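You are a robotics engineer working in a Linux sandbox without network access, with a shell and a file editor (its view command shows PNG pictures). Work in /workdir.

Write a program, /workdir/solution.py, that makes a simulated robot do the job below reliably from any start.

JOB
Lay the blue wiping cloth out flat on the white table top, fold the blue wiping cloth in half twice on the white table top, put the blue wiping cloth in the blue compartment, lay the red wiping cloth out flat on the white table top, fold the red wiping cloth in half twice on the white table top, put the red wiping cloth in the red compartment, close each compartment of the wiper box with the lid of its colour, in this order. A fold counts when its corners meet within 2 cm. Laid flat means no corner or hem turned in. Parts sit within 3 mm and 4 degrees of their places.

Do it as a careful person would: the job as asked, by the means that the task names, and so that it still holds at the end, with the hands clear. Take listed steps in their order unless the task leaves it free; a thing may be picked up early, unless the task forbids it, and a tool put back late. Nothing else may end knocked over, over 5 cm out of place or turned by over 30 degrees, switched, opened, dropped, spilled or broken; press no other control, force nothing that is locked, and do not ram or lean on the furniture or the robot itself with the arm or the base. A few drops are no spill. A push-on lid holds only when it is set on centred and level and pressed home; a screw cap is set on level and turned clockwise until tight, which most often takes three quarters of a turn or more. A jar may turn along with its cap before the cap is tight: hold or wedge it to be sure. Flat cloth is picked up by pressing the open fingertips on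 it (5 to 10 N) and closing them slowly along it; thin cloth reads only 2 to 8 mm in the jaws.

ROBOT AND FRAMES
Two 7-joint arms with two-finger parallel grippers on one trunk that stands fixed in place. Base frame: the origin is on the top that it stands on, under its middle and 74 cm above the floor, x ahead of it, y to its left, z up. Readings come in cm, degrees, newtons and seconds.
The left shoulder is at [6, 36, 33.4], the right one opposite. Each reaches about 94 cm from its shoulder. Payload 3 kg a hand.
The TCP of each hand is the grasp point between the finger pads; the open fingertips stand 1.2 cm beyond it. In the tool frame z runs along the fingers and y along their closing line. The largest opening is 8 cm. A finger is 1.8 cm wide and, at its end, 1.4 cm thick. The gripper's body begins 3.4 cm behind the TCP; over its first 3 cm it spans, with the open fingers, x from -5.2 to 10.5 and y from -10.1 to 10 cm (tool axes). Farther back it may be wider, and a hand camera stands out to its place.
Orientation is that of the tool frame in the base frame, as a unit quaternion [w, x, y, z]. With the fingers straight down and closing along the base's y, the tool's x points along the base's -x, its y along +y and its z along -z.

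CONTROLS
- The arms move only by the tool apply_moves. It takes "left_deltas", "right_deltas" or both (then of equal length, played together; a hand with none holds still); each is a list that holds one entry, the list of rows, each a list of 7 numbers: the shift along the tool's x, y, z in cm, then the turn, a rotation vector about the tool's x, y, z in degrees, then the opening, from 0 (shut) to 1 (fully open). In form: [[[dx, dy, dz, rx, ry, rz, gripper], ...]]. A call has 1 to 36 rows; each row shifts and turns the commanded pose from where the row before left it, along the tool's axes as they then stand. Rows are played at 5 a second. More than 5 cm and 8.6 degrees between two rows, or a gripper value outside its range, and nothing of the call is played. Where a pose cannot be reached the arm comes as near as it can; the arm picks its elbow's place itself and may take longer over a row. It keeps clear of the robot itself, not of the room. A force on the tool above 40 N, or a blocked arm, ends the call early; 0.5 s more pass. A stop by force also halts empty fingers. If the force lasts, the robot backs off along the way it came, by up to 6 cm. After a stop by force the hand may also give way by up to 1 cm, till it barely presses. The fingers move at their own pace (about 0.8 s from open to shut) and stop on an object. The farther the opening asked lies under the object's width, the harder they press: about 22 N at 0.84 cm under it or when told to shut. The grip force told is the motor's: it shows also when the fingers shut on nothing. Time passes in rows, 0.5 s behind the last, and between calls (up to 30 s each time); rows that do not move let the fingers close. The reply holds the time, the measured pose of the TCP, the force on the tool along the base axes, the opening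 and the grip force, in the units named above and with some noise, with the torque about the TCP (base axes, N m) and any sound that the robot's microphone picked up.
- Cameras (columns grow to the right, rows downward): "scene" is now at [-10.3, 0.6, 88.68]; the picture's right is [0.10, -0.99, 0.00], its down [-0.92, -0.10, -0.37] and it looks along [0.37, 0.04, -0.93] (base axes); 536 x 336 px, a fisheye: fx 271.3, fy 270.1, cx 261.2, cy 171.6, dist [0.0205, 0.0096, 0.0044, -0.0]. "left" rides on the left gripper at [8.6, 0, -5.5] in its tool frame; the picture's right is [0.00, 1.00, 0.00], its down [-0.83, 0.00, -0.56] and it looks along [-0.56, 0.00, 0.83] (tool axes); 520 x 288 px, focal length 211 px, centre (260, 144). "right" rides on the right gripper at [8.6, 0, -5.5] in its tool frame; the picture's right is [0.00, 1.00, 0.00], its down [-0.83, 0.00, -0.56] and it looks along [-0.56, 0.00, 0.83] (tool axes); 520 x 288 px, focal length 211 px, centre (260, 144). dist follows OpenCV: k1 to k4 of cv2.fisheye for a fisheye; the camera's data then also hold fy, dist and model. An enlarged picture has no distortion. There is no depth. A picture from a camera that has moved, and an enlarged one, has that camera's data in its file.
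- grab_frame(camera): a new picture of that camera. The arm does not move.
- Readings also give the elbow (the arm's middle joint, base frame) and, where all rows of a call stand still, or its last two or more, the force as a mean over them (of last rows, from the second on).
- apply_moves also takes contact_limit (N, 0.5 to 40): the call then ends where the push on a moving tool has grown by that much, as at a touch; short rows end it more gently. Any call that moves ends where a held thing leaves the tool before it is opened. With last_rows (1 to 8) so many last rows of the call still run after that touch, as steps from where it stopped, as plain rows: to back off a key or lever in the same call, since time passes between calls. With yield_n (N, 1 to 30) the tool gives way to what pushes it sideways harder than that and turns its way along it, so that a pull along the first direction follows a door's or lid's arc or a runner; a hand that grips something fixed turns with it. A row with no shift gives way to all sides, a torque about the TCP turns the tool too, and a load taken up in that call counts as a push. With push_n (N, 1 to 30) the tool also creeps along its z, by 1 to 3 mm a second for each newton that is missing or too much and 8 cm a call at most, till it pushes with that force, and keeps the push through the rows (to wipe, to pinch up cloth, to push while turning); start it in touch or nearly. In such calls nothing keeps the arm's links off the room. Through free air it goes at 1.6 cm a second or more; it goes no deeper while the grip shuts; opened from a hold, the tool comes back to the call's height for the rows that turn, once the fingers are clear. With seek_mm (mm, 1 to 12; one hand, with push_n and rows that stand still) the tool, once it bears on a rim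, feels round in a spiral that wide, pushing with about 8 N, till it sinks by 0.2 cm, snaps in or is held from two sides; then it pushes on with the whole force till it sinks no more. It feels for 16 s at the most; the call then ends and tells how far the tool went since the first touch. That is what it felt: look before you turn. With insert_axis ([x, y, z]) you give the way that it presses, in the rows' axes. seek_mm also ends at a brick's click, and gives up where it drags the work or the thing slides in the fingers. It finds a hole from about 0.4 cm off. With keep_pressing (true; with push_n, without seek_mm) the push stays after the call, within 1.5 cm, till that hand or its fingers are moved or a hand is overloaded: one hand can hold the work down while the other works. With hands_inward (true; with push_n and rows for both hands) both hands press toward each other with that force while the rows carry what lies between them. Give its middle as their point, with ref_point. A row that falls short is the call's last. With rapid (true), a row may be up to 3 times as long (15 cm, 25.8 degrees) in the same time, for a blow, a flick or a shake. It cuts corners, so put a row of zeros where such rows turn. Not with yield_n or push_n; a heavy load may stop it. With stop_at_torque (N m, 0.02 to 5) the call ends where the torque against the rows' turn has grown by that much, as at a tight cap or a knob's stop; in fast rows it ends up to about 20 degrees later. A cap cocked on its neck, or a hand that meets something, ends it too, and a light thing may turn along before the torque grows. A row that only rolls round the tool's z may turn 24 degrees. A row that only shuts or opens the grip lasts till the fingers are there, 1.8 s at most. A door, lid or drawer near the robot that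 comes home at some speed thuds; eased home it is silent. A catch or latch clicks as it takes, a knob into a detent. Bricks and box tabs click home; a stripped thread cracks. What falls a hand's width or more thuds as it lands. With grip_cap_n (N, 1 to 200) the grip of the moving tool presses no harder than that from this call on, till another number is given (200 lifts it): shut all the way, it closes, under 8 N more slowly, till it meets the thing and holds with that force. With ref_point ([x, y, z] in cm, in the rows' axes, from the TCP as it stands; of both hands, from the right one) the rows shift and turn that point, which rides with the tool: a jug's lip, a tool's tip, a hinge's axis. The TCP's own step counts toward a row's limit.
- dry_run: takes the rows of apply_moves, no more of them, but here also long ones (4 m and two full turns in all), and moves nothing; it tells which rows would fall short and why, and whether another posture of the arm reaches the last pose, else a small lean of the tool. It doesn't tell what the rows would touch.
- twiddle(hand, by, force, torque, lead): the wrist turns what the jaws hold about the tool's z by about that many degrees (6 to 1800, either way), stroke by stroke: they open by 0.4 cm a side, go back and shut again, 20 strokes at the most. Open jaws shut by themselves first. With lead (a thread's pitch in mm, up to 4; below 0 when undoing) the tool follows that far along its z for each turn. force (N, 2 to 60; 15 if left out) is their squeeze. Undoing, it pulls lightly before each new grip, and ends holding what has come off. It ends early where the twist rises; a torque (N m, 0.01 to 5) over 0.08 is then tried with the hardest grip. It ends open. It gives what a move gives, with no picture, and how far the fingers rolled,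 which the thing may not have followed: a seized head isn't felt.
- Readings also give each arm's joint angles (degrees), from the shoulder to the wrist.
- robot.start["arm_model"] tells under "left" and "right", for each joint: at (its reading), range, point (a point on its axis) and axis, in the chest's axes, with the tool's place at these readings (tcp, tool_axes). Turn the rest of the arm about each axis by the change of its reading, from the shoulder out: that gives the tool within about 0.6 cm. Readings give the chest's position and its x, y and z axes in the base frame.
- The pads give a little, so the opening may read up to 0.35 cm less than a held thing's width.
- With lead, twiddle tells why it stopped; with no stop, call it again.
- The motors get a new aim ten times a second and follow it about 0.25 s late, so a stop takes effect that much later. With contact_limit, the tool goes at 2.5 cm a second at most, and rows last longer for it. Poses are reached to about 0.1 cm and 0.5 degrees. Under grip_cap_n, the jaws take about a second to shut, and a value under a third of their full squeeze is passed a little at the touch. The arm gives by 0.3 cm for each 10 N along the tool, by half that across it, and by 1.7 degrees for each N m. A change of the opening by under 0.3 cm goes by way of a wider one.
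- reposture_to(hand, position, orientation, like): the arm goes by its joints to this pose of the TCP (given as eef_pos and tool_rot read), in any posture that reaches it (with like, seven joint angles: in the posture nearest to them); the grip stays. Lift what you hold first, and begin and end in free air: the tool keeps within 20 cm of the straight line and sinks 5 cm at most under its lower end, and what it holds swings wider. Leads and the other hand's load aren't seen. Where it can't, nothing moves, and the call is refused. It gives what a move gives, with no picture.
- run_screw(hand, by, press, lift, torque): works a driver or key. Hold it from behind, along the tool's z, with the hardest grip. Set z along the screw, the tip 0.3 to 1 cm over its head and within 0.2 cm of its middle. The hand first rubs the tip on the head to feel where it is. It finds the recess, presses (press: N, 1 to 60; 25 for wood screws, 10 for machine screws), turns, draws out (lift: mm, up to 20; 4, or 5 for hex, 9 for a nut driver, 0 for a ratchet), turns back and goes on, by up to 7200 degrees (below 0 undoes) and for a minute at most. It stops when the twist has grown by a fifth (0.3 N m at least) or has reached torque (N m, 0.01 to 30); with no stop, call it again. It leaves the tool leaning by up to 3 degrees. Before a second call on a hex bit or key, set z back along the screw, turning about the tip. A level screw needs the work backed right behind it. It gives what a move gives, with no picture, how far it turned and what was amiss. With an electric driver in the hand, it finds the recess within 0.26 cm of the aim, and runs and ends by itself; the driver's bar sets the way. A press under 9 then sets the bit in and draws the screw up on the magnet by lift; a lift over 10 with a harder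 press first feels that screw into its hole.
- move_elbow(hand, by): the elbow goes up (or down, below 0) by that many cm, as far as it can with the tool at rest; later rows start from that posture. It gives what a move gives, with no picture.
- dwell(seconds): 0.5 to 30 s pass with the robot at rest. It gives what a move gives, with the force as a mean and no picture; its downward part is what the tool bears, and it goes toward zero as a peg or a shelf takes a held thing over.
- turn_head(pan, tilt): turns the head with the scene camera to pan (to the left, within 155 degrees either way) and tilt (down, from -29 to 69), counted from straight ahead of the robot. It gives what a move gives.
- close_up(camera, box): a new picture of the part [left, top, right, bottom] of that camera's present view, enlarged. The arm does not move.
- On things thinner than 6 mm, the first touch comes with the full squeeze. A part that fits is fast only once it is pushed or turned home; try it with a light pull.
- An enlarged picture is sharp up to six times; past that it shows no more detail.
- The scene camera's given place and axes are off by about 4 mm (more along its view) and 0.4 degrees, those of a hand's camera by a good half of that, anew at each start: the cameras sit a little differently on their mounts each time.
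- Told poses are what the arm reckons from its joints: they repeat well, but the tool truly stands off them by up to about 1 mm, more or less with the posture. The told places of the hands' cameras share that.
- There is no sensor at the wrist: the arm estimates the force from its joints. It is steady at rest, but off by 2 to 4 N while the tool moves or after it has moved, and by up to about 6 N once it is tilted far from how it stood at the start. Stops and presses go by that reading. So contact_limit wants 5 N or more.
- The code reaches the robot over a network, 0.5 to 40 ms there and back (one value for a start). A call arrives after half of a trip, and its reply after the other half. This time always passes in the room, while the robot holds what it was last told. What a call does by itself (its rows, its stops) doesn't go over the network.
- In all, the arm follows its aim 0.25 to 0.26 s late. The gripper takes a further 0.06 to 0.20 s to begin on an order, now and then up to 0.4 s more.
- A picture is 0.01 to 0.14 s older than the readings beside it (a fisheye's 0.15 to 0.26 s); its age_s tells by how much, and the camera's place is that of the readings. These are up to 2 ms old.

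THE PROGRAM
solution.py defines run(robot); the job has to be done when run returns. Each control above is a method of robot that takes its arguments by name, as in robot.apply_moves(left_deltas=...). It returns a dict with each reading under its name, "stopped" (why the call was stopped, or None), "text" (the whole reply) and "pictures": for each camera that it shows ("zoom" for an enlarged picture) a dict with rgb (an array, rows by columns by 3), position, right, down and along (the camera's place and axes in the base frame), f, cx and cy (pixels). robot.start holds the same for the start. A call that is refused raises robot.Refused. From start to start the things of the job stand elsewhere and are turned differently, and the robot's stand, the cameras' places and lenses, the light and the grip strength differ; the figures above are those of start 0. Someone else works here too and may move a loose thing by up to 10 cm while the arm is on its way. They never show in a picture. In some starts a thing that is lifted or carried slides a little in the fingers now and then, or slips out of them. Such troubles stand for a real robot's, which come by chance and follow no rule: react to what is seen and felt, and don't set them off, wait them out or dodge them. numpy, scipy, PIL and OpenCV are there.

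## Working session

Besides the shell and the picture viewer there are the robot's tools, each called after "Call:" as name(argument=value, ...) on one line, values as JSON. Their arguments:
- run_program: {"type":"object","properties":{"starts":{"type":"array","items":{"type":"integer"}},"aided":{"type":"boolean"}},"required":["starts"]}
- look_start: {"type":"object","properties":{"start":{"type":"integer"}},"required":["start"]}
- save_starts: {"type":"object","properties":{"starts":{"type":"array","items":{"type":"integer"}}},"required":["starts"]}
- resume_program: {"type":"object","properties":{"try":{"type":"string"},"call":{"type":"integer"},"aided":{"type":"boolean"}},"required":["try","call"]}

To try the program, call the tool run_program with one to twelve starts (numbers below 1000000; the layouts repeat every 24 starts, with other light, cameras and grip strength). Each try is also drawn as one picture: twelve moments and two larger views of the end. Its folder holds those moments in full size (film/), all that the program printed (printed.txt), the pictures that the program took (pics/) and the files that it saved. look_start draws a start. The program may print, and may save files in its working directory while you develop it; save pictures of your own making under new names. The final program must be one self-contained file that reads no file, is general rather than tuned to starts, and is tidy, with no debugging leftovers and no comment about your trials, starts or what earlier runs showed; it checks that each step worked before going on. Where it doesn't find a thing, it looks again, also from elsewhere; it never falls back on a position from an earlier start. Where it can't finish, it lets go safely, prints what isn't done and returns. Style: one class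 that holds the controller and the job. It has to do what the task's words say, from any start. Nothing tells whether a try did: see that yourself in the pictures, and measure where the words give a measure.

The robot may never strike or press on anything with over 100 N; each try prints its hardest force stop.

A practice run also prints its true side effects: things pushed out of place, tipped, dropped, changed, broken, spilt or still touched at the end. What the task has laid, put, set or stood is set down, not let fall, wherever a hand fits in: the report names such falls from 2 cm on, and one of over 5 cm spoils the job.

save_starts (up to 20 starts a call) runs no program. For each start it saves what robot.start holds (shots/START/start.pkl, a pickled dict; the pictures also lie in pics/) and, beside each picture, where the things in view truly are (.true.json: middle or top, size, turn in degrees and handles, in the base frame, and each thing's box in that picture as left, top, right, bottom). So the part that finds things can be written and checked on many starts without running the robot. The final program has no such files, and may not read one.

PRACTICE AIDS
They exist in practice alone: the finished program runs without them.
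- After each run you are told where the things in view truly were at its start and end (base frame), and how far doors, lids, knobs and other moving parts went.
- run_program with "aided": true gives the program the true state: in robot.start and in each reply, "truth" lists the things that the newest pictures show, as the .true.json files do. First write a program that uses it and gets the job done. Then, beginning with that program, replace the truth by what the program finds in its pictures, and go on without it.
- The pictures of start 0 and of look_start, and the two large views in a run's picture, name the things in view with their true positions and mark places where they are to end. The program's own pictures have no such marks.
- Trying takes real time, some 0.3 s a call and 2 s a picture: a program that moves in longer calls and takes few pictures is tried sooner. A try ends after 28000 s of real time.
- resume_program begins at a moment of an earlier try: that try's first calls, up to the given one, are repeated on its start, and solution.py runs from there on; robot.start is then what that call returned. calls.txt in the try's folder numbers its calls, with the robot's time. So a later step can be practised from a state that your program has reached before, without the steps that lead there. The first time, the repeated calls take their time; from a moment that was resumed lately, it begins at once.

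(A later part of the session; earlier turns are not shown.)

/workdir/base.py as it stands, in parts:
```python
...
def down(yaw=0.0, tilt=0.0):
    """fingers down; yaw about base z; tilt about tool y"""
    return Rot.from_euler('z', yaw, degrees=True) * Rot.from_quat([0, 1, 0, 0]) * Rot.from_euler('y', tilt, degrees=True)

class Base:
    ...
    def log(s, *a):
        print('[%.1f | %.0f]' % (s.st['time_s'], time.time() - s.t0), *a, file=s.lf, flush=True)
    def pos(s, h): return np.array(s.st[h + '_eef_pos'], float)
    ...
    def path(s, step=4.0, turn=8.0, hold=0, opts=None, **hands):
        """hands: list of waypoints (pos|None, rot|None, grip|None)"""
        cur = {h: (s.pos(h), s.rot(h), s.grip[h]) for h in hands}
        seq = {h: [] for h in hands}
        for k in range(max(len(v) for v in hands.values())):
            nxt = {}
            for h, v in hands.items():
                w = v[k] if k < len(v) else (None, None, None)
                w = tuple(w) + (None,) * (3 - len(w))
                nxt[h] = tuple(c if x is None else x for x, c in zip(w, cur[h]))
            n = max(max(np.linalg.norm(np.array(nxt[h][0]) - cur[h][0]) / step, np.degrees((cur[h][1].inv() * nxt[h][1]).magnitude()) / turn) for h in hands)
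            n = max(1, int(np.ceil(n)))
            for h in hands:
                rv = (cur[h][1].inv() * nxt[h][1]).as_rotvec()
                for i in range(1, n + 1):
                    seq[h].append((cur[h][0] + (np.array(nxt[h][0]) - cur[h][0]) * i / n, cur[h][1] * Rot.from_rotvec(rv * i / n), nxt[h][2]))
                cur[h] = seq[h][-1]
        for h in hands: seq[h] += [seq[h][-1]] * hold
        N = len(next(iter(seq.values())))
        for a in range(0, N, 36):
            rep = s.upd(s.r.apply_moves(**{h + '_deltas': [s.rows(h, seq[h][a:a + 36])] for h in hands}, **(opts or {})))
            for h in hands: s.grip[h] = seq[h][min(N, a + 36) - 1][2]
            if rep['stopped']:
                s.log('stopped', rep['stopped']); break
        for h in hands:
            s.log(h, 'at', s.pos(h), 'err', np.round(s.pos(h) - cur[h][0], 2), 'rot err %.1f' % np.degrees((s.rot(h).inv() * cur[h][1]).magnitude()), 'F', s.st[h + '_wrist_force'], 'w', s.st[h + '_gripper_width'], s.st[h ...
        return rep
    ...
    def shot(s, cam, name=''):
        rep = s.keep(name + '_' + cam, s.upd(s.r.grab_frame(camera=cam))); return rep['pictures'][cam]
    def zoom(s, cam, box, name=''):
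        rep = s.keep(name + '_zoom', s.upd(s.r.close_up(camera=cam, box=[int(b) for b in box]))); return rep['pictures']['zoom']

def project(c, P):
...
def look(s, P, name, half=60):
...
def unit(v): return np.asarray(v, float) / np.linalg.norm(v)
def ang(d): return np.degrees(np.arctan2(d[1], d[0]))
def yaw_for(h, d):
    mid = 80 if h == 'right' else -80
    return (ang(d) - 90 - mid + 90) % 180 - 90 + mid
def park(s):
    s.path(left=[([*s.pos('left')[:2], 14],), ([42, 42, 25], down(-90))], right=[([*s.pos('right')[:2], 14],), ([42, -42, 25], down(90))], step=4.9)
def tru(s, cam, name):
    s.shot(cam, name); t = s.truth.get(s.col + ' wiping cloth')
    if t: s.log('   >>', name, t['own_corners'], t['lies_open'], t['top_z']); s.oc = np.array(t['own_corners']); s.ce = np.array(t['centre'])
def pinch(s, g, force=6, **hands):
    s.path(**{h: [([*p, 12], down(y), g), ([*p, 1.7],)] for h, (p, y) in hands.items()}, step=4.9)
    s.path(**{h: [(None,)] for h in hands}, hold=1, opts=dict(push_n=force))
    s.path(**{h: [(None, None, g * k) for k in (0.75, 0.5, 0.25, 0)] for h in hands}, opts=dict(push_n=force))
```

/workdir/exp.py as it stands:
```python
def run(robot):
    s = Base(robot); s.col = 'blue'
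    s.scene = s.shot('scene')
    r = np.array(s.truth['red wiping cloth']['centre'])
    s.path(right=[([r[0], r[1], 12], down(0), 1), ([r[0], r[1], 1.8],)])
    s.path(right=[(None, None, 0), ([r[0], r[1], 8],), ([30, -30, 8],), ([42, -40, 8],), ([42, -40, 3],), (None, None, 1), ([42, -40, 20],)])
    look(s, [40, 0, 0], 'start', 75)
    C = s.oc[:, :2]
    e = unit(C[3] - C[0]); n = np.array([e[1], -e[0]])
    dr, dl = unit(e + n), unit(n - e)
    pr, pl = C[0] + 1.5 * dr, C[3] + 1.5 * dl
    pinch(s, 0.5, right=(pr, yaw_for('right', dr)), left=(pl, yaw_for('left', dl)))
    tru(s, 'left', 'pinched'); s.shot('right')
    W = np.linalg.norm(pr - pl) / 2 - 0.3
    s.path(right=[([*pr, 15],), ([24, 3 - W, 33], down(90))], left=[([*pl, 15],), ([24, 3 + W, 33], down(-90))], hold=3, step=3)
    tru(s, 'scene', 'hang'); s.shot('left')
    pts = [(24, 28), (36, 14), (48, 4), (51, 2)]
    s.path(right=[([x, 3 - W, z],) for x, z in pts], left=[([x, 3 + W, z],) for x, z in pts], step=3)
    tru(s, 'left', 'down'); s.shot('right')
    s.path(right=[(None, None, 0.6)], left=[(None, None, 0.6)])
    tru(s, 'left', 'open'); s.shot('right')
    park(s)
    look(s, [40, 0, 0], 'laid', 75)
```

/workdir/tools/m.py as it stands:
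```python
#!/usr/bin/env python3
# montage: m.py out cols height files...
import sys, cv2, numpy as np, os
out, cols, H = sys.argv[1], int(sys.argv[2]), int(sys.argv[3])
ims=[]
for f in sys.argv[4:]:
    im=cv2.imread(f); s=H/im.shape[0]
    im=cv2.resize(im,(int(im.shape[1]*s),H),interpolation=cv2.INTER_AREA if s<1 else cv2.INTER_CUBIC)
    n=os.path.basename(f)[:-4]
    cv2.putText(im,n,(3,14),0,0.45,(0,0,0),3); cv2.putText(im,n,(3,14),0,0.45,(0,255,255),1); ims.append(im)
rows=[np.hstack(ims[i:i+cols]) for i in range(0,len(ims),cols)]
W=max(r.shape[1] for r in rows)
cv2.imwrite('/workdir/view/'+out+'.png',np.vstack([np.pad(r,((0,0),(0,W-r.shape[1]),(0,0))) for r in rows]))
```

```bash
cd /workdir; python3 - <<'E'
s=open('base.py').read()
s=s.replace("s.log('stopped', rep['stopped']); break","s.log('stopped', rep['stopped'])\n                if not (opts or {}).get('contact_limit'): raise RuntimeError(rep['stopped'])\n                break")
open('base.py','w').write(s)
s=open('exp.py').read()
s=s.replace("([r[0], r[1], 12], down(0), 1)","([r[0], r[1], 12], down(40, 25), 1)").replace("([30, -30, 8],), ([42, -40, 8],), ([42, -40, 3],), (None, None, 1), ([42, -40, 20],)","([28, -36, 8], down(0, 30)), ([46, -42, 8], down(0)), ([46, -42, 3],), (None, None, 1), ([46, -42, 20],)")
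s=s.replace("(24, 28)","(26, 28)").replace("[24, 3","[26, 3").replace("(36, 14), (48, 4), (51, 2)","(38, 14), (50, 4), (53, 2)").replace("3 - W","1 - W").replace("3 + W","1 + W").replace("down(90))], left","down(90, 15))], left").replace("33], down(-90))","33], down(-90, 15))")
s=s.replace("s.path(right=[([x, 1 - W, z],) for x, z in pts], left=[([x, 1 + W, z],) for x, z in pts], step=3)","s.path(right=[([x, 1 - W, z], down(90, 15*(x<30))) for x, z in pts], left=[([x, 1 + W, z], down(-90, 15*(x<30))) for x, z in pts], step=3)")
open('exp.py','w').write(s)
E
cat base.py exp.py > solution.py
cat > tools/last.sh <<'E'
cd /workdir; d=$(ls -td runs/* | head -1); echo $d; grep -E "${3:-.}" $d/log.txt; tools/m.py a ${1:-4} ${2:-250} $(ls $d/pics/*.png | grep -v 000_ | tail -n +${4:-3})
E
chmod +x tools/last.sh
```

```text
(no output)
```

Call:
resume_program(try="004_start6", call=15, aided=true)

```text
start 6: the program crashed; ended at 50 s after 13 calls; force stops 0; side effects: wiper blue is still touched; picture: runs/006_start6/film.png
truly, at the start (base frame, cm): blue wiping cloth middle [49.1, -28.7, 1.8], its own corners [[47.4, -29.2, 0.1], [47.6, -16.2, 0.1], [45.3, -31.6, 4.7], [56.8, -34.7, 0.1]], 30% lying open; white table top top [19.5, 11.0, 0.0], turned 90.0 degrees; blue compartment top [48.3, 39.0, 0.4], turned 90.0 degrees; red wiping cloth middle [26.1, -18.3, 1.4], its own corners [[24.0, -28.7, 0.1], [28.4, -20.6, 0.1], [35.6, -7.4, 0.1], [16.6, -20.6, 0.2]], 31% lying open; red compartment top [28.7, 39.0, 0.4], turned 90.0 degrees; blue lid middle [24.6, 59.7, 1.8], turned 90.0 degrees; red lid middle [47.2, 62.6, 1.8], turned 76.0 degrees; wiper box middle [38.5, 39.0, 2.5], turned 90.0 degrees
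truly, at the end (base frame, cm): blue wiping cloth middle [25.2, 12.7, 8.2], its own corners [[21.8, 21.2, 1.2], [22.5, 3.6, 1.3], [32.3, 3.6, 2.9], [27.0, 14.2, 26.7]], 19% lying open; white table top top [19.5, 11.0, 0.0], turned 90.0 degrees; red wiping cloth middle [46.9, -42.4, 1.6], its own corners [[40.2, -42.7, 0.1], [45.3, -38.2, 0.1], [56.7, -47.2, 0.8], [39.3, -40.6, 1.1]], 22% lying open; red lid middle [47.2, 62.6, 1.8], turned 76.0 degrees; wiper box middle [38.5, 39.0, 2.5], turned 90.0 degrees
Traceback (most recent call last):
  File "solution.py", line 118, in run
    s.path(right=[([x, 1 - W, z], down(90, 15*(x<30))) for x, z in pts], left=[([x, 1 + W, z], down(-90, 15*(x<30))) for x, z in pts], step=3)
    ~~~~~~^^^^^^^^^^^^^^^^^^^^^^^^^^^^^^^^^^^^^^^^^^^^^^^^^^^^^^^^^^^^^^^^^^^^^^^^^^^^^^^^^^^^^^^^^^^^^^^^^^^^^^^^^^^^^^^^^^^^^^^^^^^^^^^^^^^^
  File "solution.py", line 51, in path
    if not (opts or {}).get('contact_limit'): raise RuntimeError(rep['stopped'])
                                              ^^^^^^^^^^^^^^^^^^^^^^^^^^^^^^^^^^
RuntimeError: stopped in row 4 (right hand): the held thing left the tool; the commanded pose is now the measured one
```

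```bash
/workdir/tools/last.sh
```

```text
runs/006_start6
[24.4 | 5] right at [ 26.12 -18.38   1.88] err [0.02 0.02 0.08] rot err 0.4 F [0.7, -1.2, 4.1] w 8.0 0.1
[31.8 | 36] right at [ 45.9  -42.15  19.84] err [-0.1  -0.15 -0.16] rot err 0.4 F [1.9, -0.1, -0.9] w 8.0 0.1
[31.8 | 38]    >> start [[25.6, -2.4, 0.1], [45.0, -22.8, 1.4], [48.1, -5.7, 0.1], [48.4, 16.1, 0.7]] 0.86 2.9
[35.2 | 42] right at [27.11 -2.55  1.76] err [0.02 0.01 0.06] rot err 0.3 F [1.7, 0.6, -0.9] w 4.0 0.1
[35.2 | 42] left at [47.99 14.57  1.81] err [-0.25 -0.04  0.11] rot err 0.3 F [-0.6, 1.4, 0.4] w 4.0 0.0
[36.1 | 44] right at [27.14 -2.55  1.42] err [ 0.03  0.   -0.34] rot err 0.0 F [1.7, -0.3, 1.7] w 4.0 0.0
[36.1 | 44] left at [48.09 14.59  1.37] err [ 0.1   0.02 -0.44] rot err 0.1 F [-0.9, 0.4, 0.0] w 4.0 0.1
[44.0 | 73] right at [27.27 -2.43  1.41] err [ 0.13  0.12 -0.01] rot err 0.5 F [2.6, 2.0, 3.9] w 0.2 15.4
[44.0 | 73] left at [47.96 14.43  1.36] err [-0.13 -0.16 -0.01] rot err 0.2 F [-5.1, -1.3, 7.0] w 0.28 8.0
[44.0 | 75]    >> pinched [[27.3, -2.0, 0.1], [44.1, -22.1, 1.4], [48.1, -5.6, 0.1], [48.6, 14.4, 1.5]] 0.86 2.9
[48.4 | 86] right at [ 25.82 -11.71  33.07] err [-0.18  0.61  0.07] rot err 0.4 F [-0.7, 20.8, -0.3] w 0.19 15.1
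[48.4 | 86] left at [26.1  13.76 32.99] err [ 0.1  -0.56 -0.01] rot err 0.7 F [0.2, -19.4, -0.1] w 0.32 10.2
[48.4 | 88]    >> hang [[25.8, -11.3, 31.3], [25.5, -9.3, 5.3], [34.3, 11.6, 8.0], [26.1, 13.0, 33.0]] 0.08 33.4
[49.7 | 92] stopped stopped in row 4 (right hand): the held thing left the tool; the commanded pose is now the measured one
```

View /workdir/view/a.png

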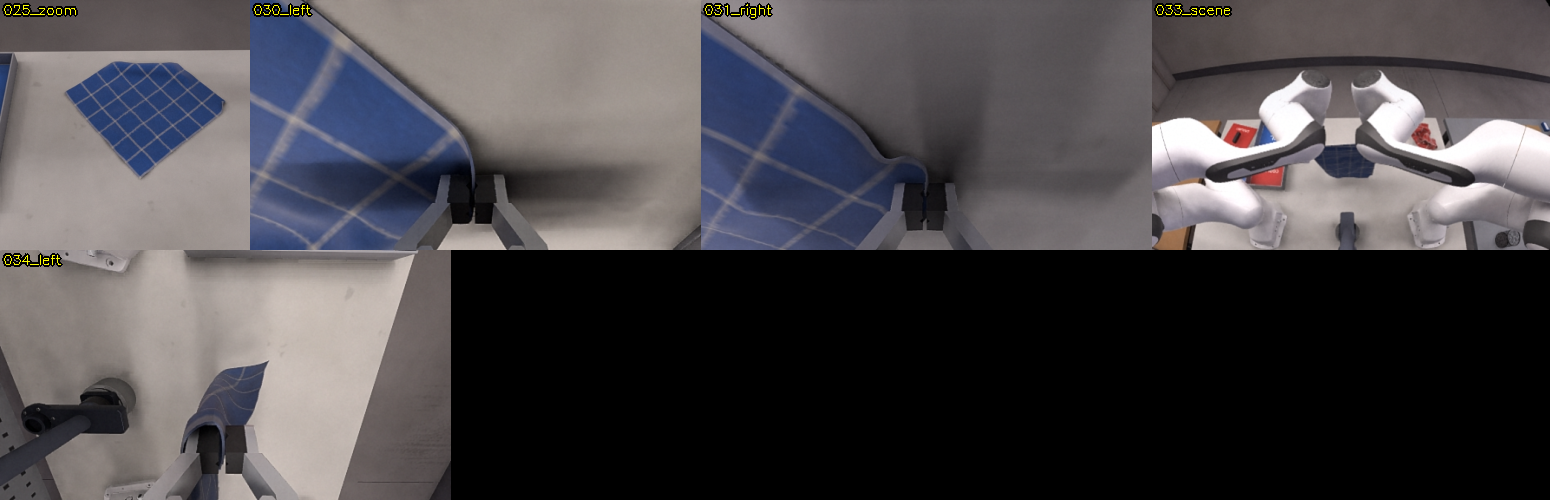

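```bash
cd /workdir; python3 - <<'E'
s=open('base.py').read()
s=s.replace("[(None, None, g * k) for k in (0.75, 0.5, 0.25, 0)]","[(None, None, 0)]")
open('base.py','w').write(s)
s=open('exp.py').read()
s=s.replace("W = np.linalg.norm(pr - pl) / 2 - 0.3","W = 12")
open('exp.py','w').write(s)
E
cat base.py exp.py > solution.py
```

```text
(no output)
```

Call:
resume_program(try="006_start6", call=18, aided=true)

```text
start 6: the program ran to its end; ended at 61 s after 20 calls; force stops 0; side effects: none; picture: runs/007_start6/film.png
truly, at the start (base frame, cm): blue wiping cloth middle [49.1, -28.7, 1.8], its own corners [[47.4, -29.2, 0.1], [47.6, -16.2, 0.1], [45.3, -31.6, 4.7], [56.8, -34.7, 0.1]], 30% lying open; white table top top [19.5, 11.0, 0.0], turned 90.0 degrees; blue compartment top [48.3, 39.0, 0.4], turned 90.0 degrees; red wiping cloth middle [26.1, -18.3, 1.4], its own corners [[24.0, -28.7, 0.1], [28.4, -20.6, 0.1], [35.6, -7.4, 0.1], [16.6, -20.6, 0.2]], 31% lying open; red compartment top [28.7, 39.0, 0.4], turned 90.0 degrees; blue lid middle [24.6, 59.7, 1.8], turned 90.0 degrees; red lid middle [47.2, 62.6, 1.8], turned 76.0 degrees; wiper box middle [38.5, 39.0, 2.5], turned 90.0 degrees
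truly, at the end (base frame, cm): blue wiping cloth middle [41.1, 1.7, 0.3], its own corners [[52.2, -10.5, 0.7], [28.6, -13.0, 0.1], [25.9, 15.3, 0.1], [52.8, 12.6, 2.6]], 84% lying open; white table top top [19.5, 11.0, 0.0], turned 90.0 degrees; blue compartment top [48.3, 39.0, 0.4], turned 90.0 degrees; red wiping cloth middle [46.0, -44.6, 2.2], its own corners [[38.3, -47.4, 0.1], [47.4, -41.0, 0.1], [49.0, -50.0, 0.4], [40.7, -39.2, 0.2]], 22% lying open; red compartment top [28.7, 39.0, 0.4], turned 90.0 degrees; blue lid middle [24.6, 59.7, 1.8], turned 90.0 degrees; red lid middle [47.2, 62.6, 1.8], turned 76.0 degrees; wiper box middle [38.5, 39.0, 2.5], turned 90.0 degrees
```

```bash
cat /workdir/runs/006_start6/calls.txt | tail -14 | tr '\n' ';'; /workdir/tools/last.sh
```

```text
15 21.7 s close_up;16 21.7 s grab_frame;17 24.4 s apply_moves;18 31.8 s apply_moves;19 31.8 s close_up;20 35.2 s apply_moves;21 36.1 s apply_moves;22 44.0 s apply_moves;23 44.0 s grab_frame;24 44.0 s grab_frame;25 48.4 s apply_moves;26 48.4 s grab_frame;27 48.4 s grab_frame;28 49.7 s apply_moves;runs/007_start6
[34.1 | 5] right at [ 47.06 -42.46   1.86] err [ 0.16 -0.06  0.06] rot err 0.3 F [1.8, -0.3, 5.8] w 7.99 0.1
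[41.6 | 35] right at [ 45.8  -41.94  19.93] err [-0.2   0.06 -0.07] rot err 0.3 F [1.4, 0.5, 1.1] w 7.97 0.1
[41.6 | 37]    >> start [[25.6, -2.4, 0.1], [45.0, -22.8, 1.4], [48.1, -5.7, 0.1], [48.4, 16.1, 0.7]] 0.86 2.9
[45.0 | 41] right at [27.17 -2.52  1.73] err [0.08 0.04 0.03] rot err 0.2 F [2.1, -0.1, -1.8] w 3.98 0.0
[45.0 | 41] left at [48.02 14.53  1.72] err [-0.22 -0.08  0.02] rot err 0.4 F [-2.5, 1.4, 0.2] w 4.0 0.0
[45.9 | 43] right at [27.19 -2.49  1.4 ] err [ 0.02  0.03 -0.33] rot err 0.2 F [1.3, 1.2, 4.8] w 3.97 0.0
[45.9 | 43] left at [48.1  14.54  1.36] err [ 0.08  0.01 -0.36] rot err 0.1 F [-0.6, 0.1, 2.5] w 4.0 0.2
[47.6 | 47] right at [27.23 -2.47  1.4 ] err [0.04 0.02 0.  ] rot err 0.4 F [3.6, -0.2, 7.7] w 0.18 40.3
[47.6 | 47] left at [48.04 14.44  1.39] err [-0.06 -0.1   0.03] rot err 0.2 F [-2.5, -0.7, 6.4] w 0.16 40.3
[47.6 | 49]    >> pinched [[27.2, -2.2, 0.1], [43.7, -22.3, 1.4], [48.1, -5.7, 0.1], [48.4, 14.4, 1.3]] 0.85 2.8
[52.0 | 61] right at [ 26.02 -10.61  32.97] err [ 0.02  0.39 -0.03] rot err 0.4 F [0.6, 12.9, -0.4] w 0.18 39.4
[52.0 | 61] left at [25.98 12.61 32.81] err [-0.02 -0.39 -0.19] rot err 0.5 F [0.5, -11.3, -0.4] w 0.16 39.8
[52.0 | 63]    >> hang [[26.0, -10.7, 31.6], [26.8, -12.7, 7.3], [24.7, 14.5, 3.8], [26.0, 12.3, 32.6]] 0.09 33.0
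[55.9 | 76] right at [ 53.04 -11.03   2.07] err [ 0.04 -0.03  0.07] rot err 0.4 F [1.3, 11.7, 3.4] w 0.18 40.1
[55.9 | 76] left at [52.95 12.94  2.02] err [-0.05 -0.06  0.02] rot err 0.4 F [0.1, -10.8, 2.2] w 0.16 40.0
[55.9 | 76]    >> down [[53.0, -10.8, 0.7], [27.7, -12.7, 0.1], [25.9, 15.4, 0.1], [53.0, 12.6, 1.9]] 0.86 2.5
[58.6 | 83] right at [ 53.13 -10.68   2.42] err [0.09 0.35 0.35] rot err 0.3 F [2.2, -0.8, 1.1] w 4.82 0.1
[58.6 | 83] left at [52.91 12.45  2.26] err [-0.04 -0.49  0.24] rot err 0.2 F [-1.1, 0.9, 0.6] w 4.8 0.1
[58.6 | 84]    >> open [[52.2, -10.5, 0.7], [28.6, -13.0, 0.1], [26.0, 15.3, 0.1], [51.5, 12.3, 2.7]] 0.84 2.7
[61.5 | 89] left at [42.07 42.83 24.87] err [ 0.07  0.83 -0.13] rot err 0.3 F [-1.5, 0.3, 0.3] w 4.8 0.0
[61.5 | 89] right at [ 41.52 -42.62  24.62] err [-0.48 -0.62 -0.38] rot err 0.9 F [1.8, -0.9, 0.1] w 4.82 0.1
[61.5 | 91]    >> laid [[52.2, -10.5, 0.7], [28.6, -13.0, 0.1], [25.9, 15.3, 0.1], [52.8, 12.6, 2.6]] 0.84 2.9
```

View /workdir/view/a.png

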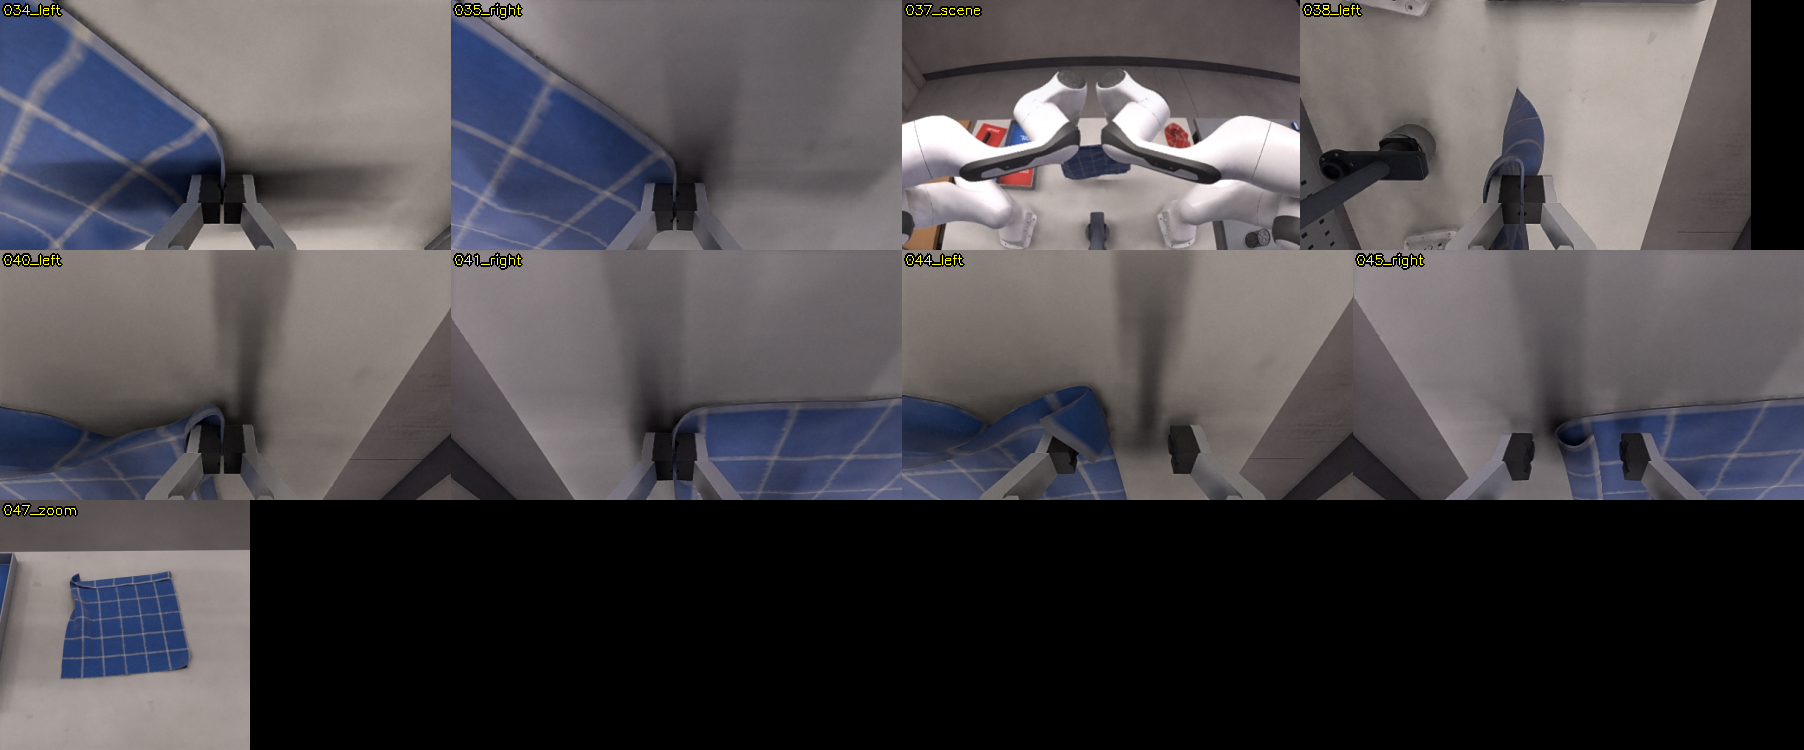

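```bash
cd /workdir; cat >> base.py <<'E'
def pose(yaw, lean=(0, 0)):
    """lean: wrist displaced toward this horizontal direction, degrees"""
    return Rot.from_rotvec([-lean[1], lean[0], 0], degrees=True) * down(yaw)
def hem(s, a, b, bites, side=1.3, g=0.4):
    """pinch hem from corner a (right) to b (left)"""
    e = unit(b - a); n = np.array([e[1], -e[0]])
    if n @ (s.ce[:2] - a) < 0: n = -n
    pr = a + e * side + n * (bites[0] - g * 4); pl = b - e * side + n * (bites[1] - g * 4)
    pinch(s, g, right=(pr, yaw_for('right', n)), left=(pl, yaw_for('left', n)))
    return pr, pl, e, n
def two(s, pts, W, yc=1, **k):
    s.path(**{h: [([p[0], yc + sg * W, p[1]], pose(-90 * sg, (p[2], 0)), p[3] if len(p) > 3 else None) for p in pts] for h, sg in (('right', -1), ('left', 1))}, **k)
def near(s):
    C = s.oc[np.argsort(s.oc[:, 0])[:2], :2]; return C[np.argsort(C[:, 1])]
E
cat > exp.py <<'E'

def run(robot):
    s = Base(robot); s.col = 'blue'
    s.scene = s.shot('scene')
    look(s, [40, 0, 0], 'start', 60)
    for bites in ((2.0, 1.3), (1.0, 2.6)):
        pr, pl, e, n = hem(s, *near(s), bites)
        tru(s, 'left', 'pinched'); s.shot('right')
        W = np.linalg.norm(pr - pl) / 2 - 0.1
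        two(s, [(32, 15, 0), (48, 33, 0), (53, 31, 0)], W, hold=3)
        two(s, [(53, 28, 0), (42, 14, 0), (30, 4, -10), (24, 2, -15)], W, step=3)
        tru(s, 'left', 'down'); s.shot('right')
        two(s, [(24, 2, -15, 0.2), (20, 2.2, -15)], W, step=1)
        tru(s, 'left', 'open'); s.shot('right')
        park(s)
        look(s, [40, 0, 0], 'laid', 60)
E
cat base.py exp.py > solution.py; tail -1 runs/007_start6/calls.txt
```

```text
38 61.5 s close_up
```

Call:
resume_program(try="007_start6", call=38, aided=true)

```text
start 6: the program ran to its end; ended at 95 s after 30 calls; force stops 0; side effects: none; picture: runs/008_start6/film.png
truly, at the start (base frame, cm): blue wiping cloth middle [49.1, -28.7, 1.8], its own corners [[47.4, -29.2, 0.1], [47.6, -16.2, 0.1], [45.3, -31.6, 4.7], [56.8, -34.7, 0.1]], 30% lying open; white table top top [19.5, 11.0, 0.0], turned 90.0 degrees; blue compartment top [48.3, 39.0, 0.4], turned 90.0 degrees; red wiping cloth middle [26.1, -18.3, 1.4], its own corners [[24.0, -28.7, 0.1], [28.4, -20.6, 0.1], [35.6, -7.4, 0.1], [16.6, -20.6, 0.2]], 31% lying open; red compartment top [28.7, 39.0, 0.4], turned 90.0 degrees; blue lid middle [24.6, 59.7, 1.8], turned 90.0 degrees; red lid middle [47.2, 62.6, 1.8], turned 76.0 degrees; wiper box middle [38.5, 39.0, 2.5], turned 90.0 degrees
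truly, at the end (base frame, cm): blue wiping cloth middle [41.1, -10.2, 1.1], its own corners [[50.7, -21.6, 0.8], [23.0, -13.3, 0.1], [45.1, -21.0, 0.1], [49.6, -0.6, 0.1]], 45% lying open; white table top top [19.5, 11.0, 0.0], turned 90.0 degrees; red wiping cloth middle [46.0, -44.6, 2.2], its own corners [[38.3, -47.4, 0.1], [47.4, -41.0, 0.1], [49.0, -50.0, 0.4], [40.7, -39.2, 0.2]], 22% lying open; wiper box middle [38.5, 39.0, 2.5], turned 90.0 degrees
```

```bash
/workdir/tools/last.sh 7 160 . 4; cd /workdir;  d=$(ls -td runs/* | head -1); tools/m.py b 2 500 $(ls $d/pics/*zoom.png | tail -2)
```

```text
runs/008_start6
[61.5 | 2]    >> start [[52.2, -10.5, 0.7], [28.6, -13.0, 0.1], [25.9, 15.3, 0.1], [52.8, 12.6, 2.6]] 0.84 2.9
[65.8 | 7] right at [ 28.8  -11.63   1.69] err [-0.07  0.04 -0.01] rot err 0.2 F [0.8, -0.9, -0.8] w 3.22 0.0
[65.8 | 7] left at [25.73 14.01  1.79] err [0.01 0.03 0.09] rot err 0.3 F [-1.0, 0.9, 0.9] w 3.2 0.0
[66.7 | 10] right at [ 28.85 -11.67   1.42] err [ 0.05 -0.04 -0.27] rot err 0.2 F [2.5, -0.1, 3.8] w 3.21 0.1
[66.7 | 10] left at [25.73 13.99  1.5 ] err [ 0.   -0.02 -0.29] rot err 0.1 F [-0.8, 1.2, 0.4] w 3.2 0.0
[68.2 | 15] right at [ 28.87 -11.64   1.87] err [0.02 0.03 0.45] rot err 0.3 F [3.0, -0.6, 8.8] w 0.24 40.0
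[68.2 | 15] left at [25.75 13.99  1.39] err [ 0.02  0.   -0.11] rot err 0.3 F [-0.6, 0.6, 4.7] w 0.0 31.5
[68.2 | 16]    >> pinched [[51.1, -11.2, 0.6], [29.0, -13.4, 1.5], [24.9, 14.8, 0.1], [53.0, 11.8, 1.7]] 0.83 3.1
[71.9 | 27] right at [ 53.07 -11.76  30.67] err [ 0.07  0.06 -0.33] rot err 0.4 F [0.9, -0.5, 0.4] w 0.18 40.5
[71.9 | 27] left at [52.97 13.86 30.88] err [-0.03  0.04 -0.12] rot err 0.3 F [-1.1, 0.5, 1.8] w 0.0 31.0
[75.6 | 41] right at [ 24.01 -11.72   2.12] err [0.01 0.1  0.12] rot err 0.4 F [2.2, -0.9, 3.3] w 0.18 40.3
[75.6 | 41] left at [24.11 13.89  1.82] err [ 0.11  0.07 -0.18] rot err 0.5 F [0.4, 0.4, 2.0] w 0.0 30.8
[75.6 | 42]    >> down [[50.7, -21.6, 0.8], [24.1, -13.5, 1.7], [45.1, -21.0, 0.1], [49.6, -0.6, 0.1]] 0.44 5.4
[77.3 | 46] right at [ 20.06 -11.83   2.11] err [ 0.06 -0.01 -0.09] rot err 0.3 F [3.0, -1.1, 0.6] w 1.58 0.1
[77.3 | 46] left at [20.02 13.77  2.3 ] err [ 0.02 -0.05  0.1 ] rot err 0.2 F [0.2, 0.2, 1.7] w 1.59 0.1
[77.3 | 47]    >> open [[50.7, -21.6, 0.8], [23.1, -13.5, 0.1], [45.1, -21.0, 0.1], [49.6, -0.6, 0.1]] 0.45 5.3
[81.7 | 52] left at [29.73 26.01 18.75] err [-12.27 -15.99  -6.25] rot err 8.7 F [-0.5, 0.4, 1.1] w 1.59 0.0
[81.7 | 52] right at [ 30.95 -26.9   19.48] err [-11.05  15.1   -5.52] rot err 7.2 F [2.5, 0.1, -1.5] w 1.58 0.0
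[81.7 | 54]    >> laid [[50.7, -21.6, 0.8], [23.1, -13.5, 0.1], [45.1, -21.0, 0.1], [49.6, -0.6, 0.1]] 0.45 5.3
[84.6 | 57] right at [ 36.68 -24.41  16.2 ] err [-7.   -3.26 14.5 ] rot err 39.6 F [2.4, -1.1, -2.0] w 3.18 0.1
[84.6 | 57] left at [27.88 12.03 16.01] err [ 3.23 25.   14.31] rot err 45.8 F [-0.4, 0.8, 1.2] w 3.2 0.0
[85.5 | 59] right at [ 36.68 -24.39  15.73] err [ 0.    0.02 -0.47] rot err 0.2 F [1.4, 1.2, -0.6] w 3.18 0.1
[85.5 | 59] left at [27.87 12.05 15.78] err [-0.01  0.02 -0.23] rot err 0.0 F [-0.6, 0.7, 1.7] w 3.2 0.1
[86.6 | 60] right at [ 36.7  -24.39  15.56] err [ 0.02  0.   -0.17] rot err 0.1 F [0.8, 0.4, 1.6] w 0.0 31.4
[86.6 | 60] left at [27.86 12.04 15.65] err [-0.01 -0.01 -0.13] rot err 0.0 F [0.2, 0.6, 1.4] w 0.0 31.7
[86.6 | 61]    >> pinched [[50.7, -21.6, 0.8], [23.1, -13.5, 0.1], [45.1, -21.0, 0.1], [49.6, -0.6, 0.1]] 0.45 5.3
[87.7 | 63] right at [ 34.53 -17.26  15.45] err [-18.47  -8.01 -15.55] rot err 17.2 F [1.6, -0.5, 0.7] w 0.0 30.8
[87.7 | 63] left at [29.98 11.65 15.48] err [-23.02   0.4  -15.52] rot err 13.1 F [-0.6, 0.1, -0.1] w 0.0 30.9
[88.4 | 65] right at [ 34.88 -17.16  15.74] err [10.88 -7.91 13.74] rot err 19.9 F [2.3, -1.8, 0.6] w 0.0 31.0
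[88.4 | 65] left at [30.79 11.57 16.16] err [ 6.79  0.32 14.16] rot err 16.2 F [0.3, 0.3, 0.1] w 0.0 31.5
[88.4 | 66]    >> down [[50.7, -21.6, 0.8], [23.1, -13.5, 0.1], [45.1, -21.0, 0.1], [49.6, -0.6, 0.1]] 0.45 5.3
[94.0 | 74] right at [19.98 -9.31  2.26] err [-0.02 -0.06  0.06] rot err 0.4 F [1.5, -1.5, -0.3] w 1.59 0.0
[94.0 | 74] left at [20.02 11.28  2.19] err [ 0.02  0.03 -0.01] rot err 0.2 F [-1.4, -0.3, 0.6] w 1.59 0.0
[94.0 | 75]    >> open [[50.7, -21.6, 0.8], [23.0, -13.3, 0.1], [45.1, -21.0, 0.1], [49.6, -0.6, 0.1]] 0.45 5.3
[95.3 | 78] left at [20.   11.25  7.45] err [-22.   -30.75 -17.55] rot err 15.1 F [0.6, 0.5, 1.4] w 1.59 0.1
[95.3 | 78] right at [19.94 -9.23 10.02] err [-22.06  32.77 -14.98] rot err 14.9 F [2.9, -2.2, -1.0] w 1.59 0.1
[95.3 | 80]    >> laid [[50.7, -21.6, 0.8], [23.0, -13.3, 0.1], [45.1, -21.0, 0.1], [49.6, -0.6, 0.1]] 0.45 5.3
```

View /workdir/view/a.png

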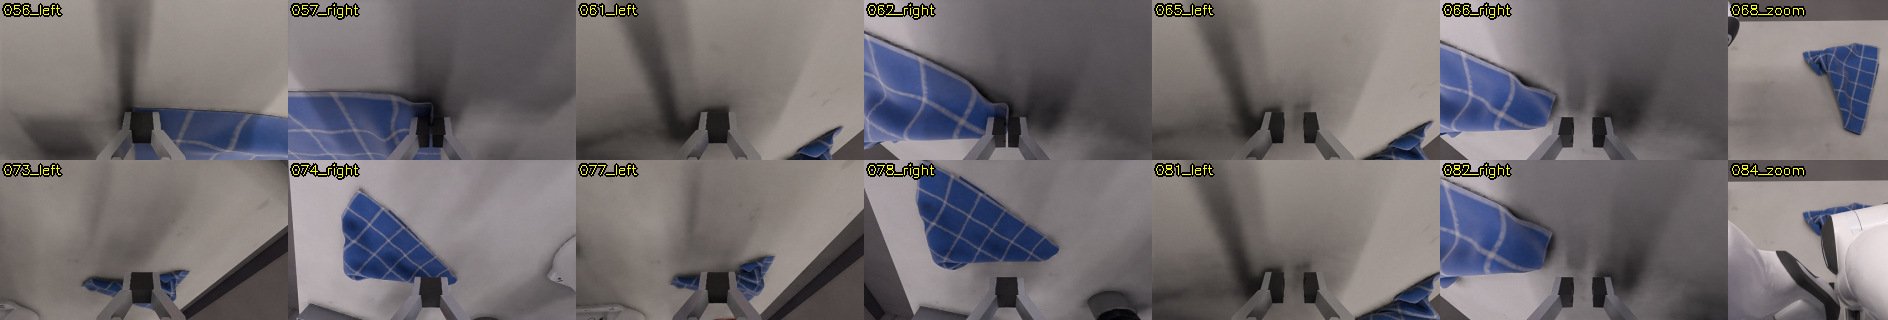

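```bash
cd /workdir; python3 - <<'E'
s=open('base.py').read()
s=s.replace("""        for h in hands:
            s.log(h, 'at'""","""        for h in hands:
            if np.linalg.norm(s.pos(h) - cur[h][0]) > 1.5 and not opts: raise RuntimeError(rep['text'])
            s.log(h, 'at'""")
open('base.py','w').write(s)
E
cat > exp.py <<'E'

def run(robot):
    s = Base(robot); s.col = 'blue'
    s.scene = s.shot('scene')
    s.path(right=[([32, 5, 15], down(0))])
    for gap, bite, diag, F in ((2.4, 3.0, 0, 6), (1.8, 2.4, 0, 6), (4, 3, 0, 6), (3.2, 2.2, 0, 6), (3.2, 2.2, 0, 10), (3.2, 2.6, 1, 6), (4, 3.5, 1, 6), (2.4, 3.5, 1, 6)):
        tru(s, 'right', 'start')
        C = s.oc[:, :2]; a = C[2]; n = unit(C[1] - a); e = np.array([-n[1], n[0]])
        if diag: n = unit(n + e); p = a + n * (bite - gap / 2)
        else: p = a + e * 1.2 + n * (bite - gap / 2)
        yaw = ang(n) + 90
        s.path(right=[([*p, 3], down(yaw), gap / 8), ([*p, 1.6],)])
        s.path(right=[(None,)], hold=1, opts=dict(push_n=F))
        s.path(right=[(None, None, 0)], opts=dict(push_n=F))
        z = s.pos('right')[2]
        s.path(right=[([*(p + n), 3.5],)])
        s.zoom('right', [200, 165, 320, 285])
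        s.log('>>>', gap, bite, diag, F, 'z', z, 'w', s.st['right_gripper_width'], s.st['right_grip_force'], 'tip', np.round(np.array(s.truth['blue wiping cloth']['own_corners'][2]) - s.pos('right'), 1))
        s.path(right=[([*(p + n * gap / 2), 1.8],), (None, None, 0.2), ([*(p - 3 * n), 1.8],), ([*(p - 3 * n), 5],)], step=1.5)
E
cat base.py exp.py > solution.py
```

```text
(no output)
```

Call:
resume_program(try="007_start6", call=38, aided=true)

```text
start 6: the program ran to its end; ended at 122 s after 58 calls; force stops 0; side effects: none; picture: runs/009_start6/film.png
truly, at the start (base frame, cm): blue wiping cloth middle [49.1, -28.7, 1.8], its own corners [[47.4, -29.2, 0.1], [47.6, -16.2, 0.1], [45.3, -31.6, 4.7], [56.8, -34.7, 0.1]], 30% lying open; white table top top [19.5, 11.0, 0.0], turned 90.0 degrees; blue compartment top [48.3, 39.0, 0.4], turned 90.0 degrees; red wiping cloth middle [26.1, -18.3, 1.4], its own corners [[24.0, -28.7, 0.1], [28.4, -20.6, 0.1], [35.6, -7.4, 0.1], [16.6, -20.6, 0.2]], 31% lying open; red compartment top [28.7, 39.0, 0.4], turned 90.0 degrees; blue lid middle [24.6, 59.7, 1.8], turned 90.0 degrees; red lid middle [47.2, 62.6, 1.8], turned 76.0 degrees; wiper box middle [38.5, 39.0, 2.5], turned 90.0 degrees
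truly, at the end (base frame, cm): blue wiping cloth middle [37.7, 7.7, 0.3], its own corners [[45.9, -6.8, 0.6], [22.0, -4.5, 0.1], [26.1, 23.9, 0.1], [51.9, 15.4, 2.3]], 85% lying open; white table top top [19.5, 11.0, 0.0], turned 90.0 degrees; blue compartment top [48.3, 39.0, 0.4], turned 90.0 degrees; red wiping cloth middle [46.0, -44.6, 2.2], its own corners [[38.3, -47.4, 0.1], [47.4, -41.0, 0.1], [49.0, -50.0, 0.4], [40.7, -39.2, 0.2]], 22% lying open; red compartment top [28.7, 39.0, 0.4], turned 90.0 degrees; blue lid middle [24.6, 59.7, 1.8], turned 90.0 degrees; red lid middle [47.2, 62.6, 1.8], turned 76.0 degrees; wiper box middle [38.5, 39.0, 2.5], turned 90.0 degrees
```

```bash
cd /workdir;  d=$(ls -td runs/* | head -1); grep '>>' $d/log.txt; tools/m.py a 4 380 $(ls $d/pics/*zoom.png | tail -8)
```

```text
[64.7 | 6]    >> start [[52.2, -10.5, 0.7], [28.6, -13.0, 0.1], [25.9, 15.3, 0.1], [52.8, 12.6, 2.6]] 0.84 2.9
[69.4 | 17] >>> 2.4 3.0 0 6 z 1.43 w 0.0 31.0 tip [-1.2  3.4 -3.1]
[71.7 | 21]    >> start [[51.9, -10.4, 0.6], [28.1, -12.6, 0.1], [26.1, 15.9, 0.1], [52.8, 12.6, 2.6]] 0.84 2.9
[80.2 | 42] >>> 1.8 2.4 0 6 z 1.43 w 0.0 0.0 tip [-1.2  3.  -3. ]
[82.5 | 46]    >> start [[51.5, -10.4, 0.6], [27.6, -12.3, 0.1], [26.2, 16.4, 0.1], [52.9, 12.7, 2.6]] 0.84 3.0
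[86.1 | 57] >>> 4 3 0 6 z 1.42 w 0.22 40.0 tip [-1.2 -0.  -1.3]
[88.8 | 64]    >> start [[49.5, -9.8, 0.6], [25.4, -9.7, 0.1], [26.4, 18.5, 0.1], [52.7, 13.2, 2.5]] 0.84 3.0
[92.4 | 77] >>> 3.2 2.2 0 6 z 1.42 w 0.16 40.2 tip [-1.6  1.5 -2.6]
[94.9 | 85]    >> start [[48.2, -8.7, 0.6], [24.1, -7.7, 0.1], [26.1, 21.0, 0.1], [52.5, 13.9, 2.3]] 0.85 3.1
[98.5 | 98] >>> 3.2 2.2 0 10 z 1.45 w 0.0 30.9 tip [-0.4  3.5 -2.9]
[101.1 | 104]    >> start [[47.0, -8.2, 0.6], [23.0, -6.0, 0.1], [26.7, 22.6, 0.1], [52.8, 14.0, 2.3]] 0.85 3.1
[106.2 | 118] >>> 3.2 2.6 1 6 z 1.48 w 0.0 30.8 tip [-1.2  1.8 -3.1]
[109.1 | 124]    >> start [[47.0, -8.2, 0.6], [23.0, -6.0, 0.1], [26.7, 22.7, 0.1], [52.8, 14.0, 2.3]] 0.85 3.1
[112.8 | 135] >>> 4 3.5 1 6 z 1.47 w 0.0 31.5 tip [-1.9  2.7 -3. ]
[115.7 | 143]    >> start [[46.4, -7.4, 0.6], [22.4, -5.2, 0.1], [26.3, 23.4, 0.1], [52.3, 14.9, 2.3]] 0.85 3.1
[119.5 | 154] >>> 2.4 3.5 1 6 z 1.47 w 0.0 30.5 tip [-2.1  3.2 -3.2]
```

View /workdir/view/a.png

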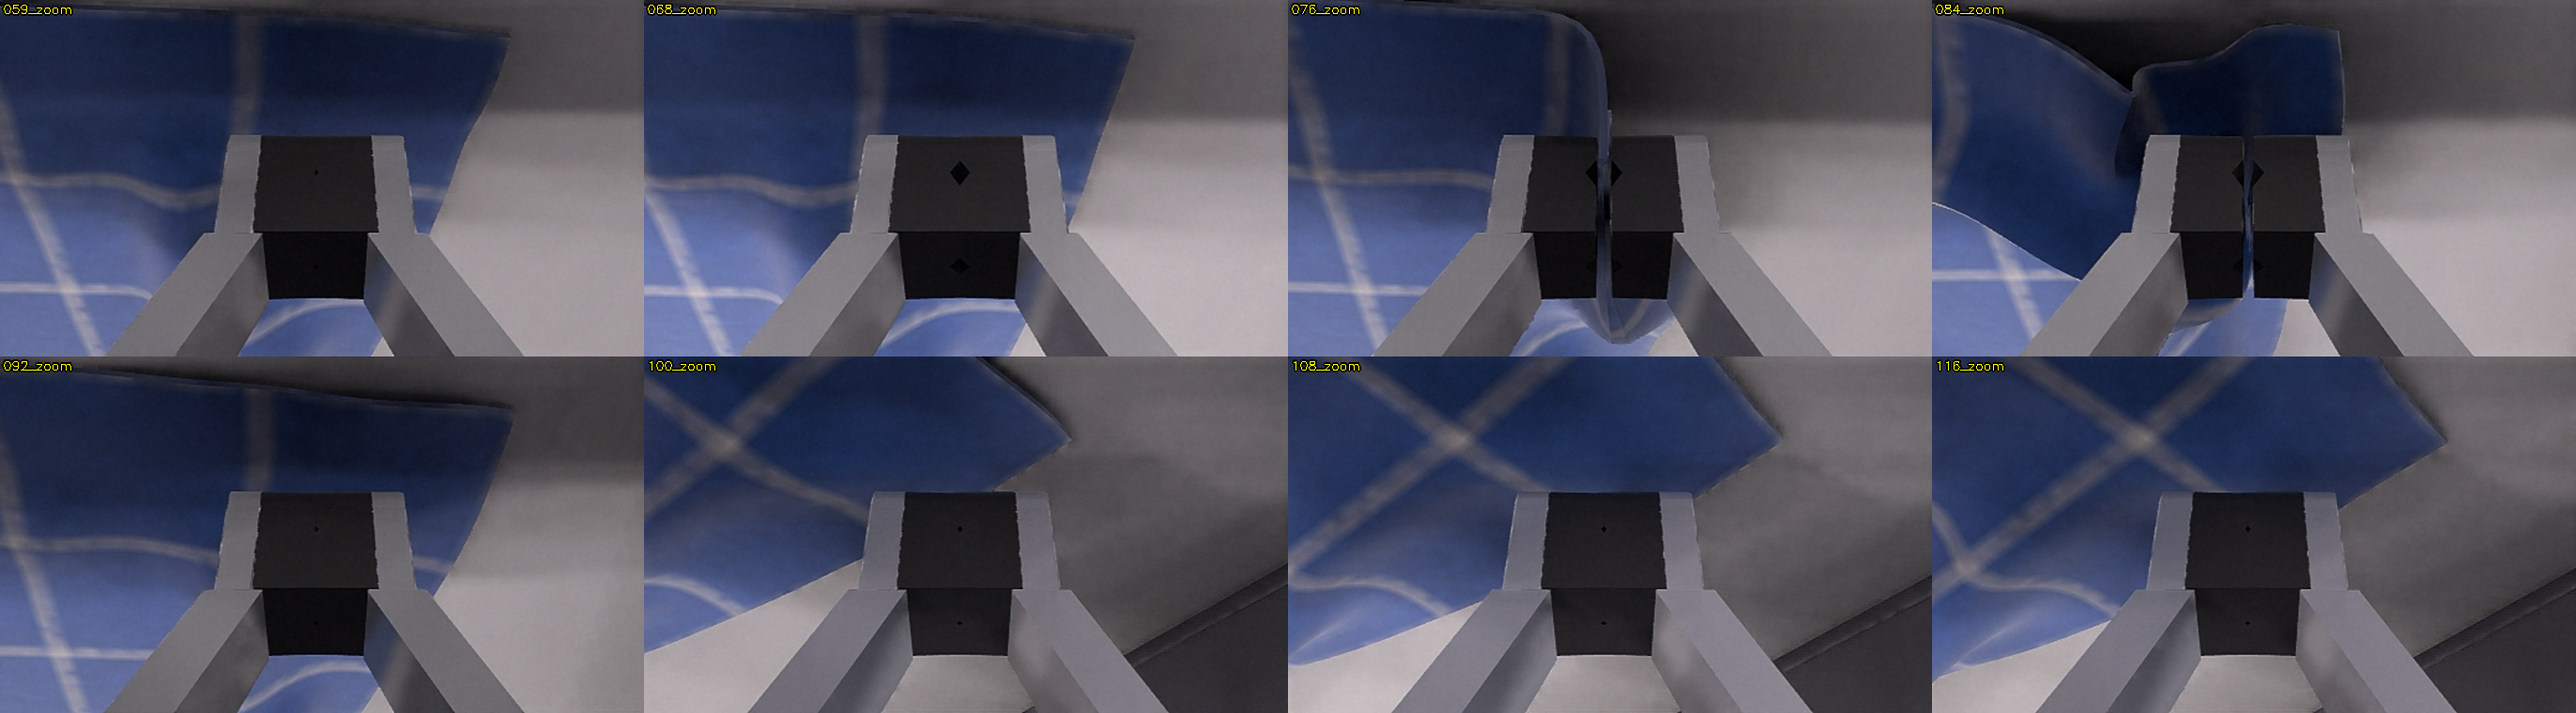

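```bash
cd /workdir; cat > tools/rect.py <<'E'
import sys; sys.path.insert(0,'/workdir')
from base import *
def load(f):
    c=json.load(open(f[:-4]+'.json')); c={k:(np.array(v) if isinstance(v,list) else v) for k,v in c.items()}
    c['rgb']=cv2.imread(f)[:,:,::-1].copy(); return c
def rect(c,cx,cy,half,res,z=0.2):
    g=(np.arange(int(2*half*res))+.5)/res-half
    X,Y=np.meshgrid(cx-g,cy-g,indexing='ij')
    uv=project(c,np.stack([X,Y,np.full_like(X,z)],-1)).astype(np.float32)
    return cv2.remap(c['rgb'],uv[...,0],uv[...,1],cv2.INTER_CUBIC)
if __name__=='__main__':
    a=rect(load('/workdir/runs/007_start6/pics/047_zoom.png'),40,0,20,20)
    b=rect(load('/workdir/runs/004_start6/pics/017_zoom.png'),43,-3,20,20)
    for im in (a,b):
        for k in range(0,800,100): im[k,:12]=0; im[:12,k]=0
    cv2.imwrite('/workdir/view/a.png',np.hstack([a,b])[:,:,::-1])
E
python3 tools/rect.py
```

```text
(no output)
```

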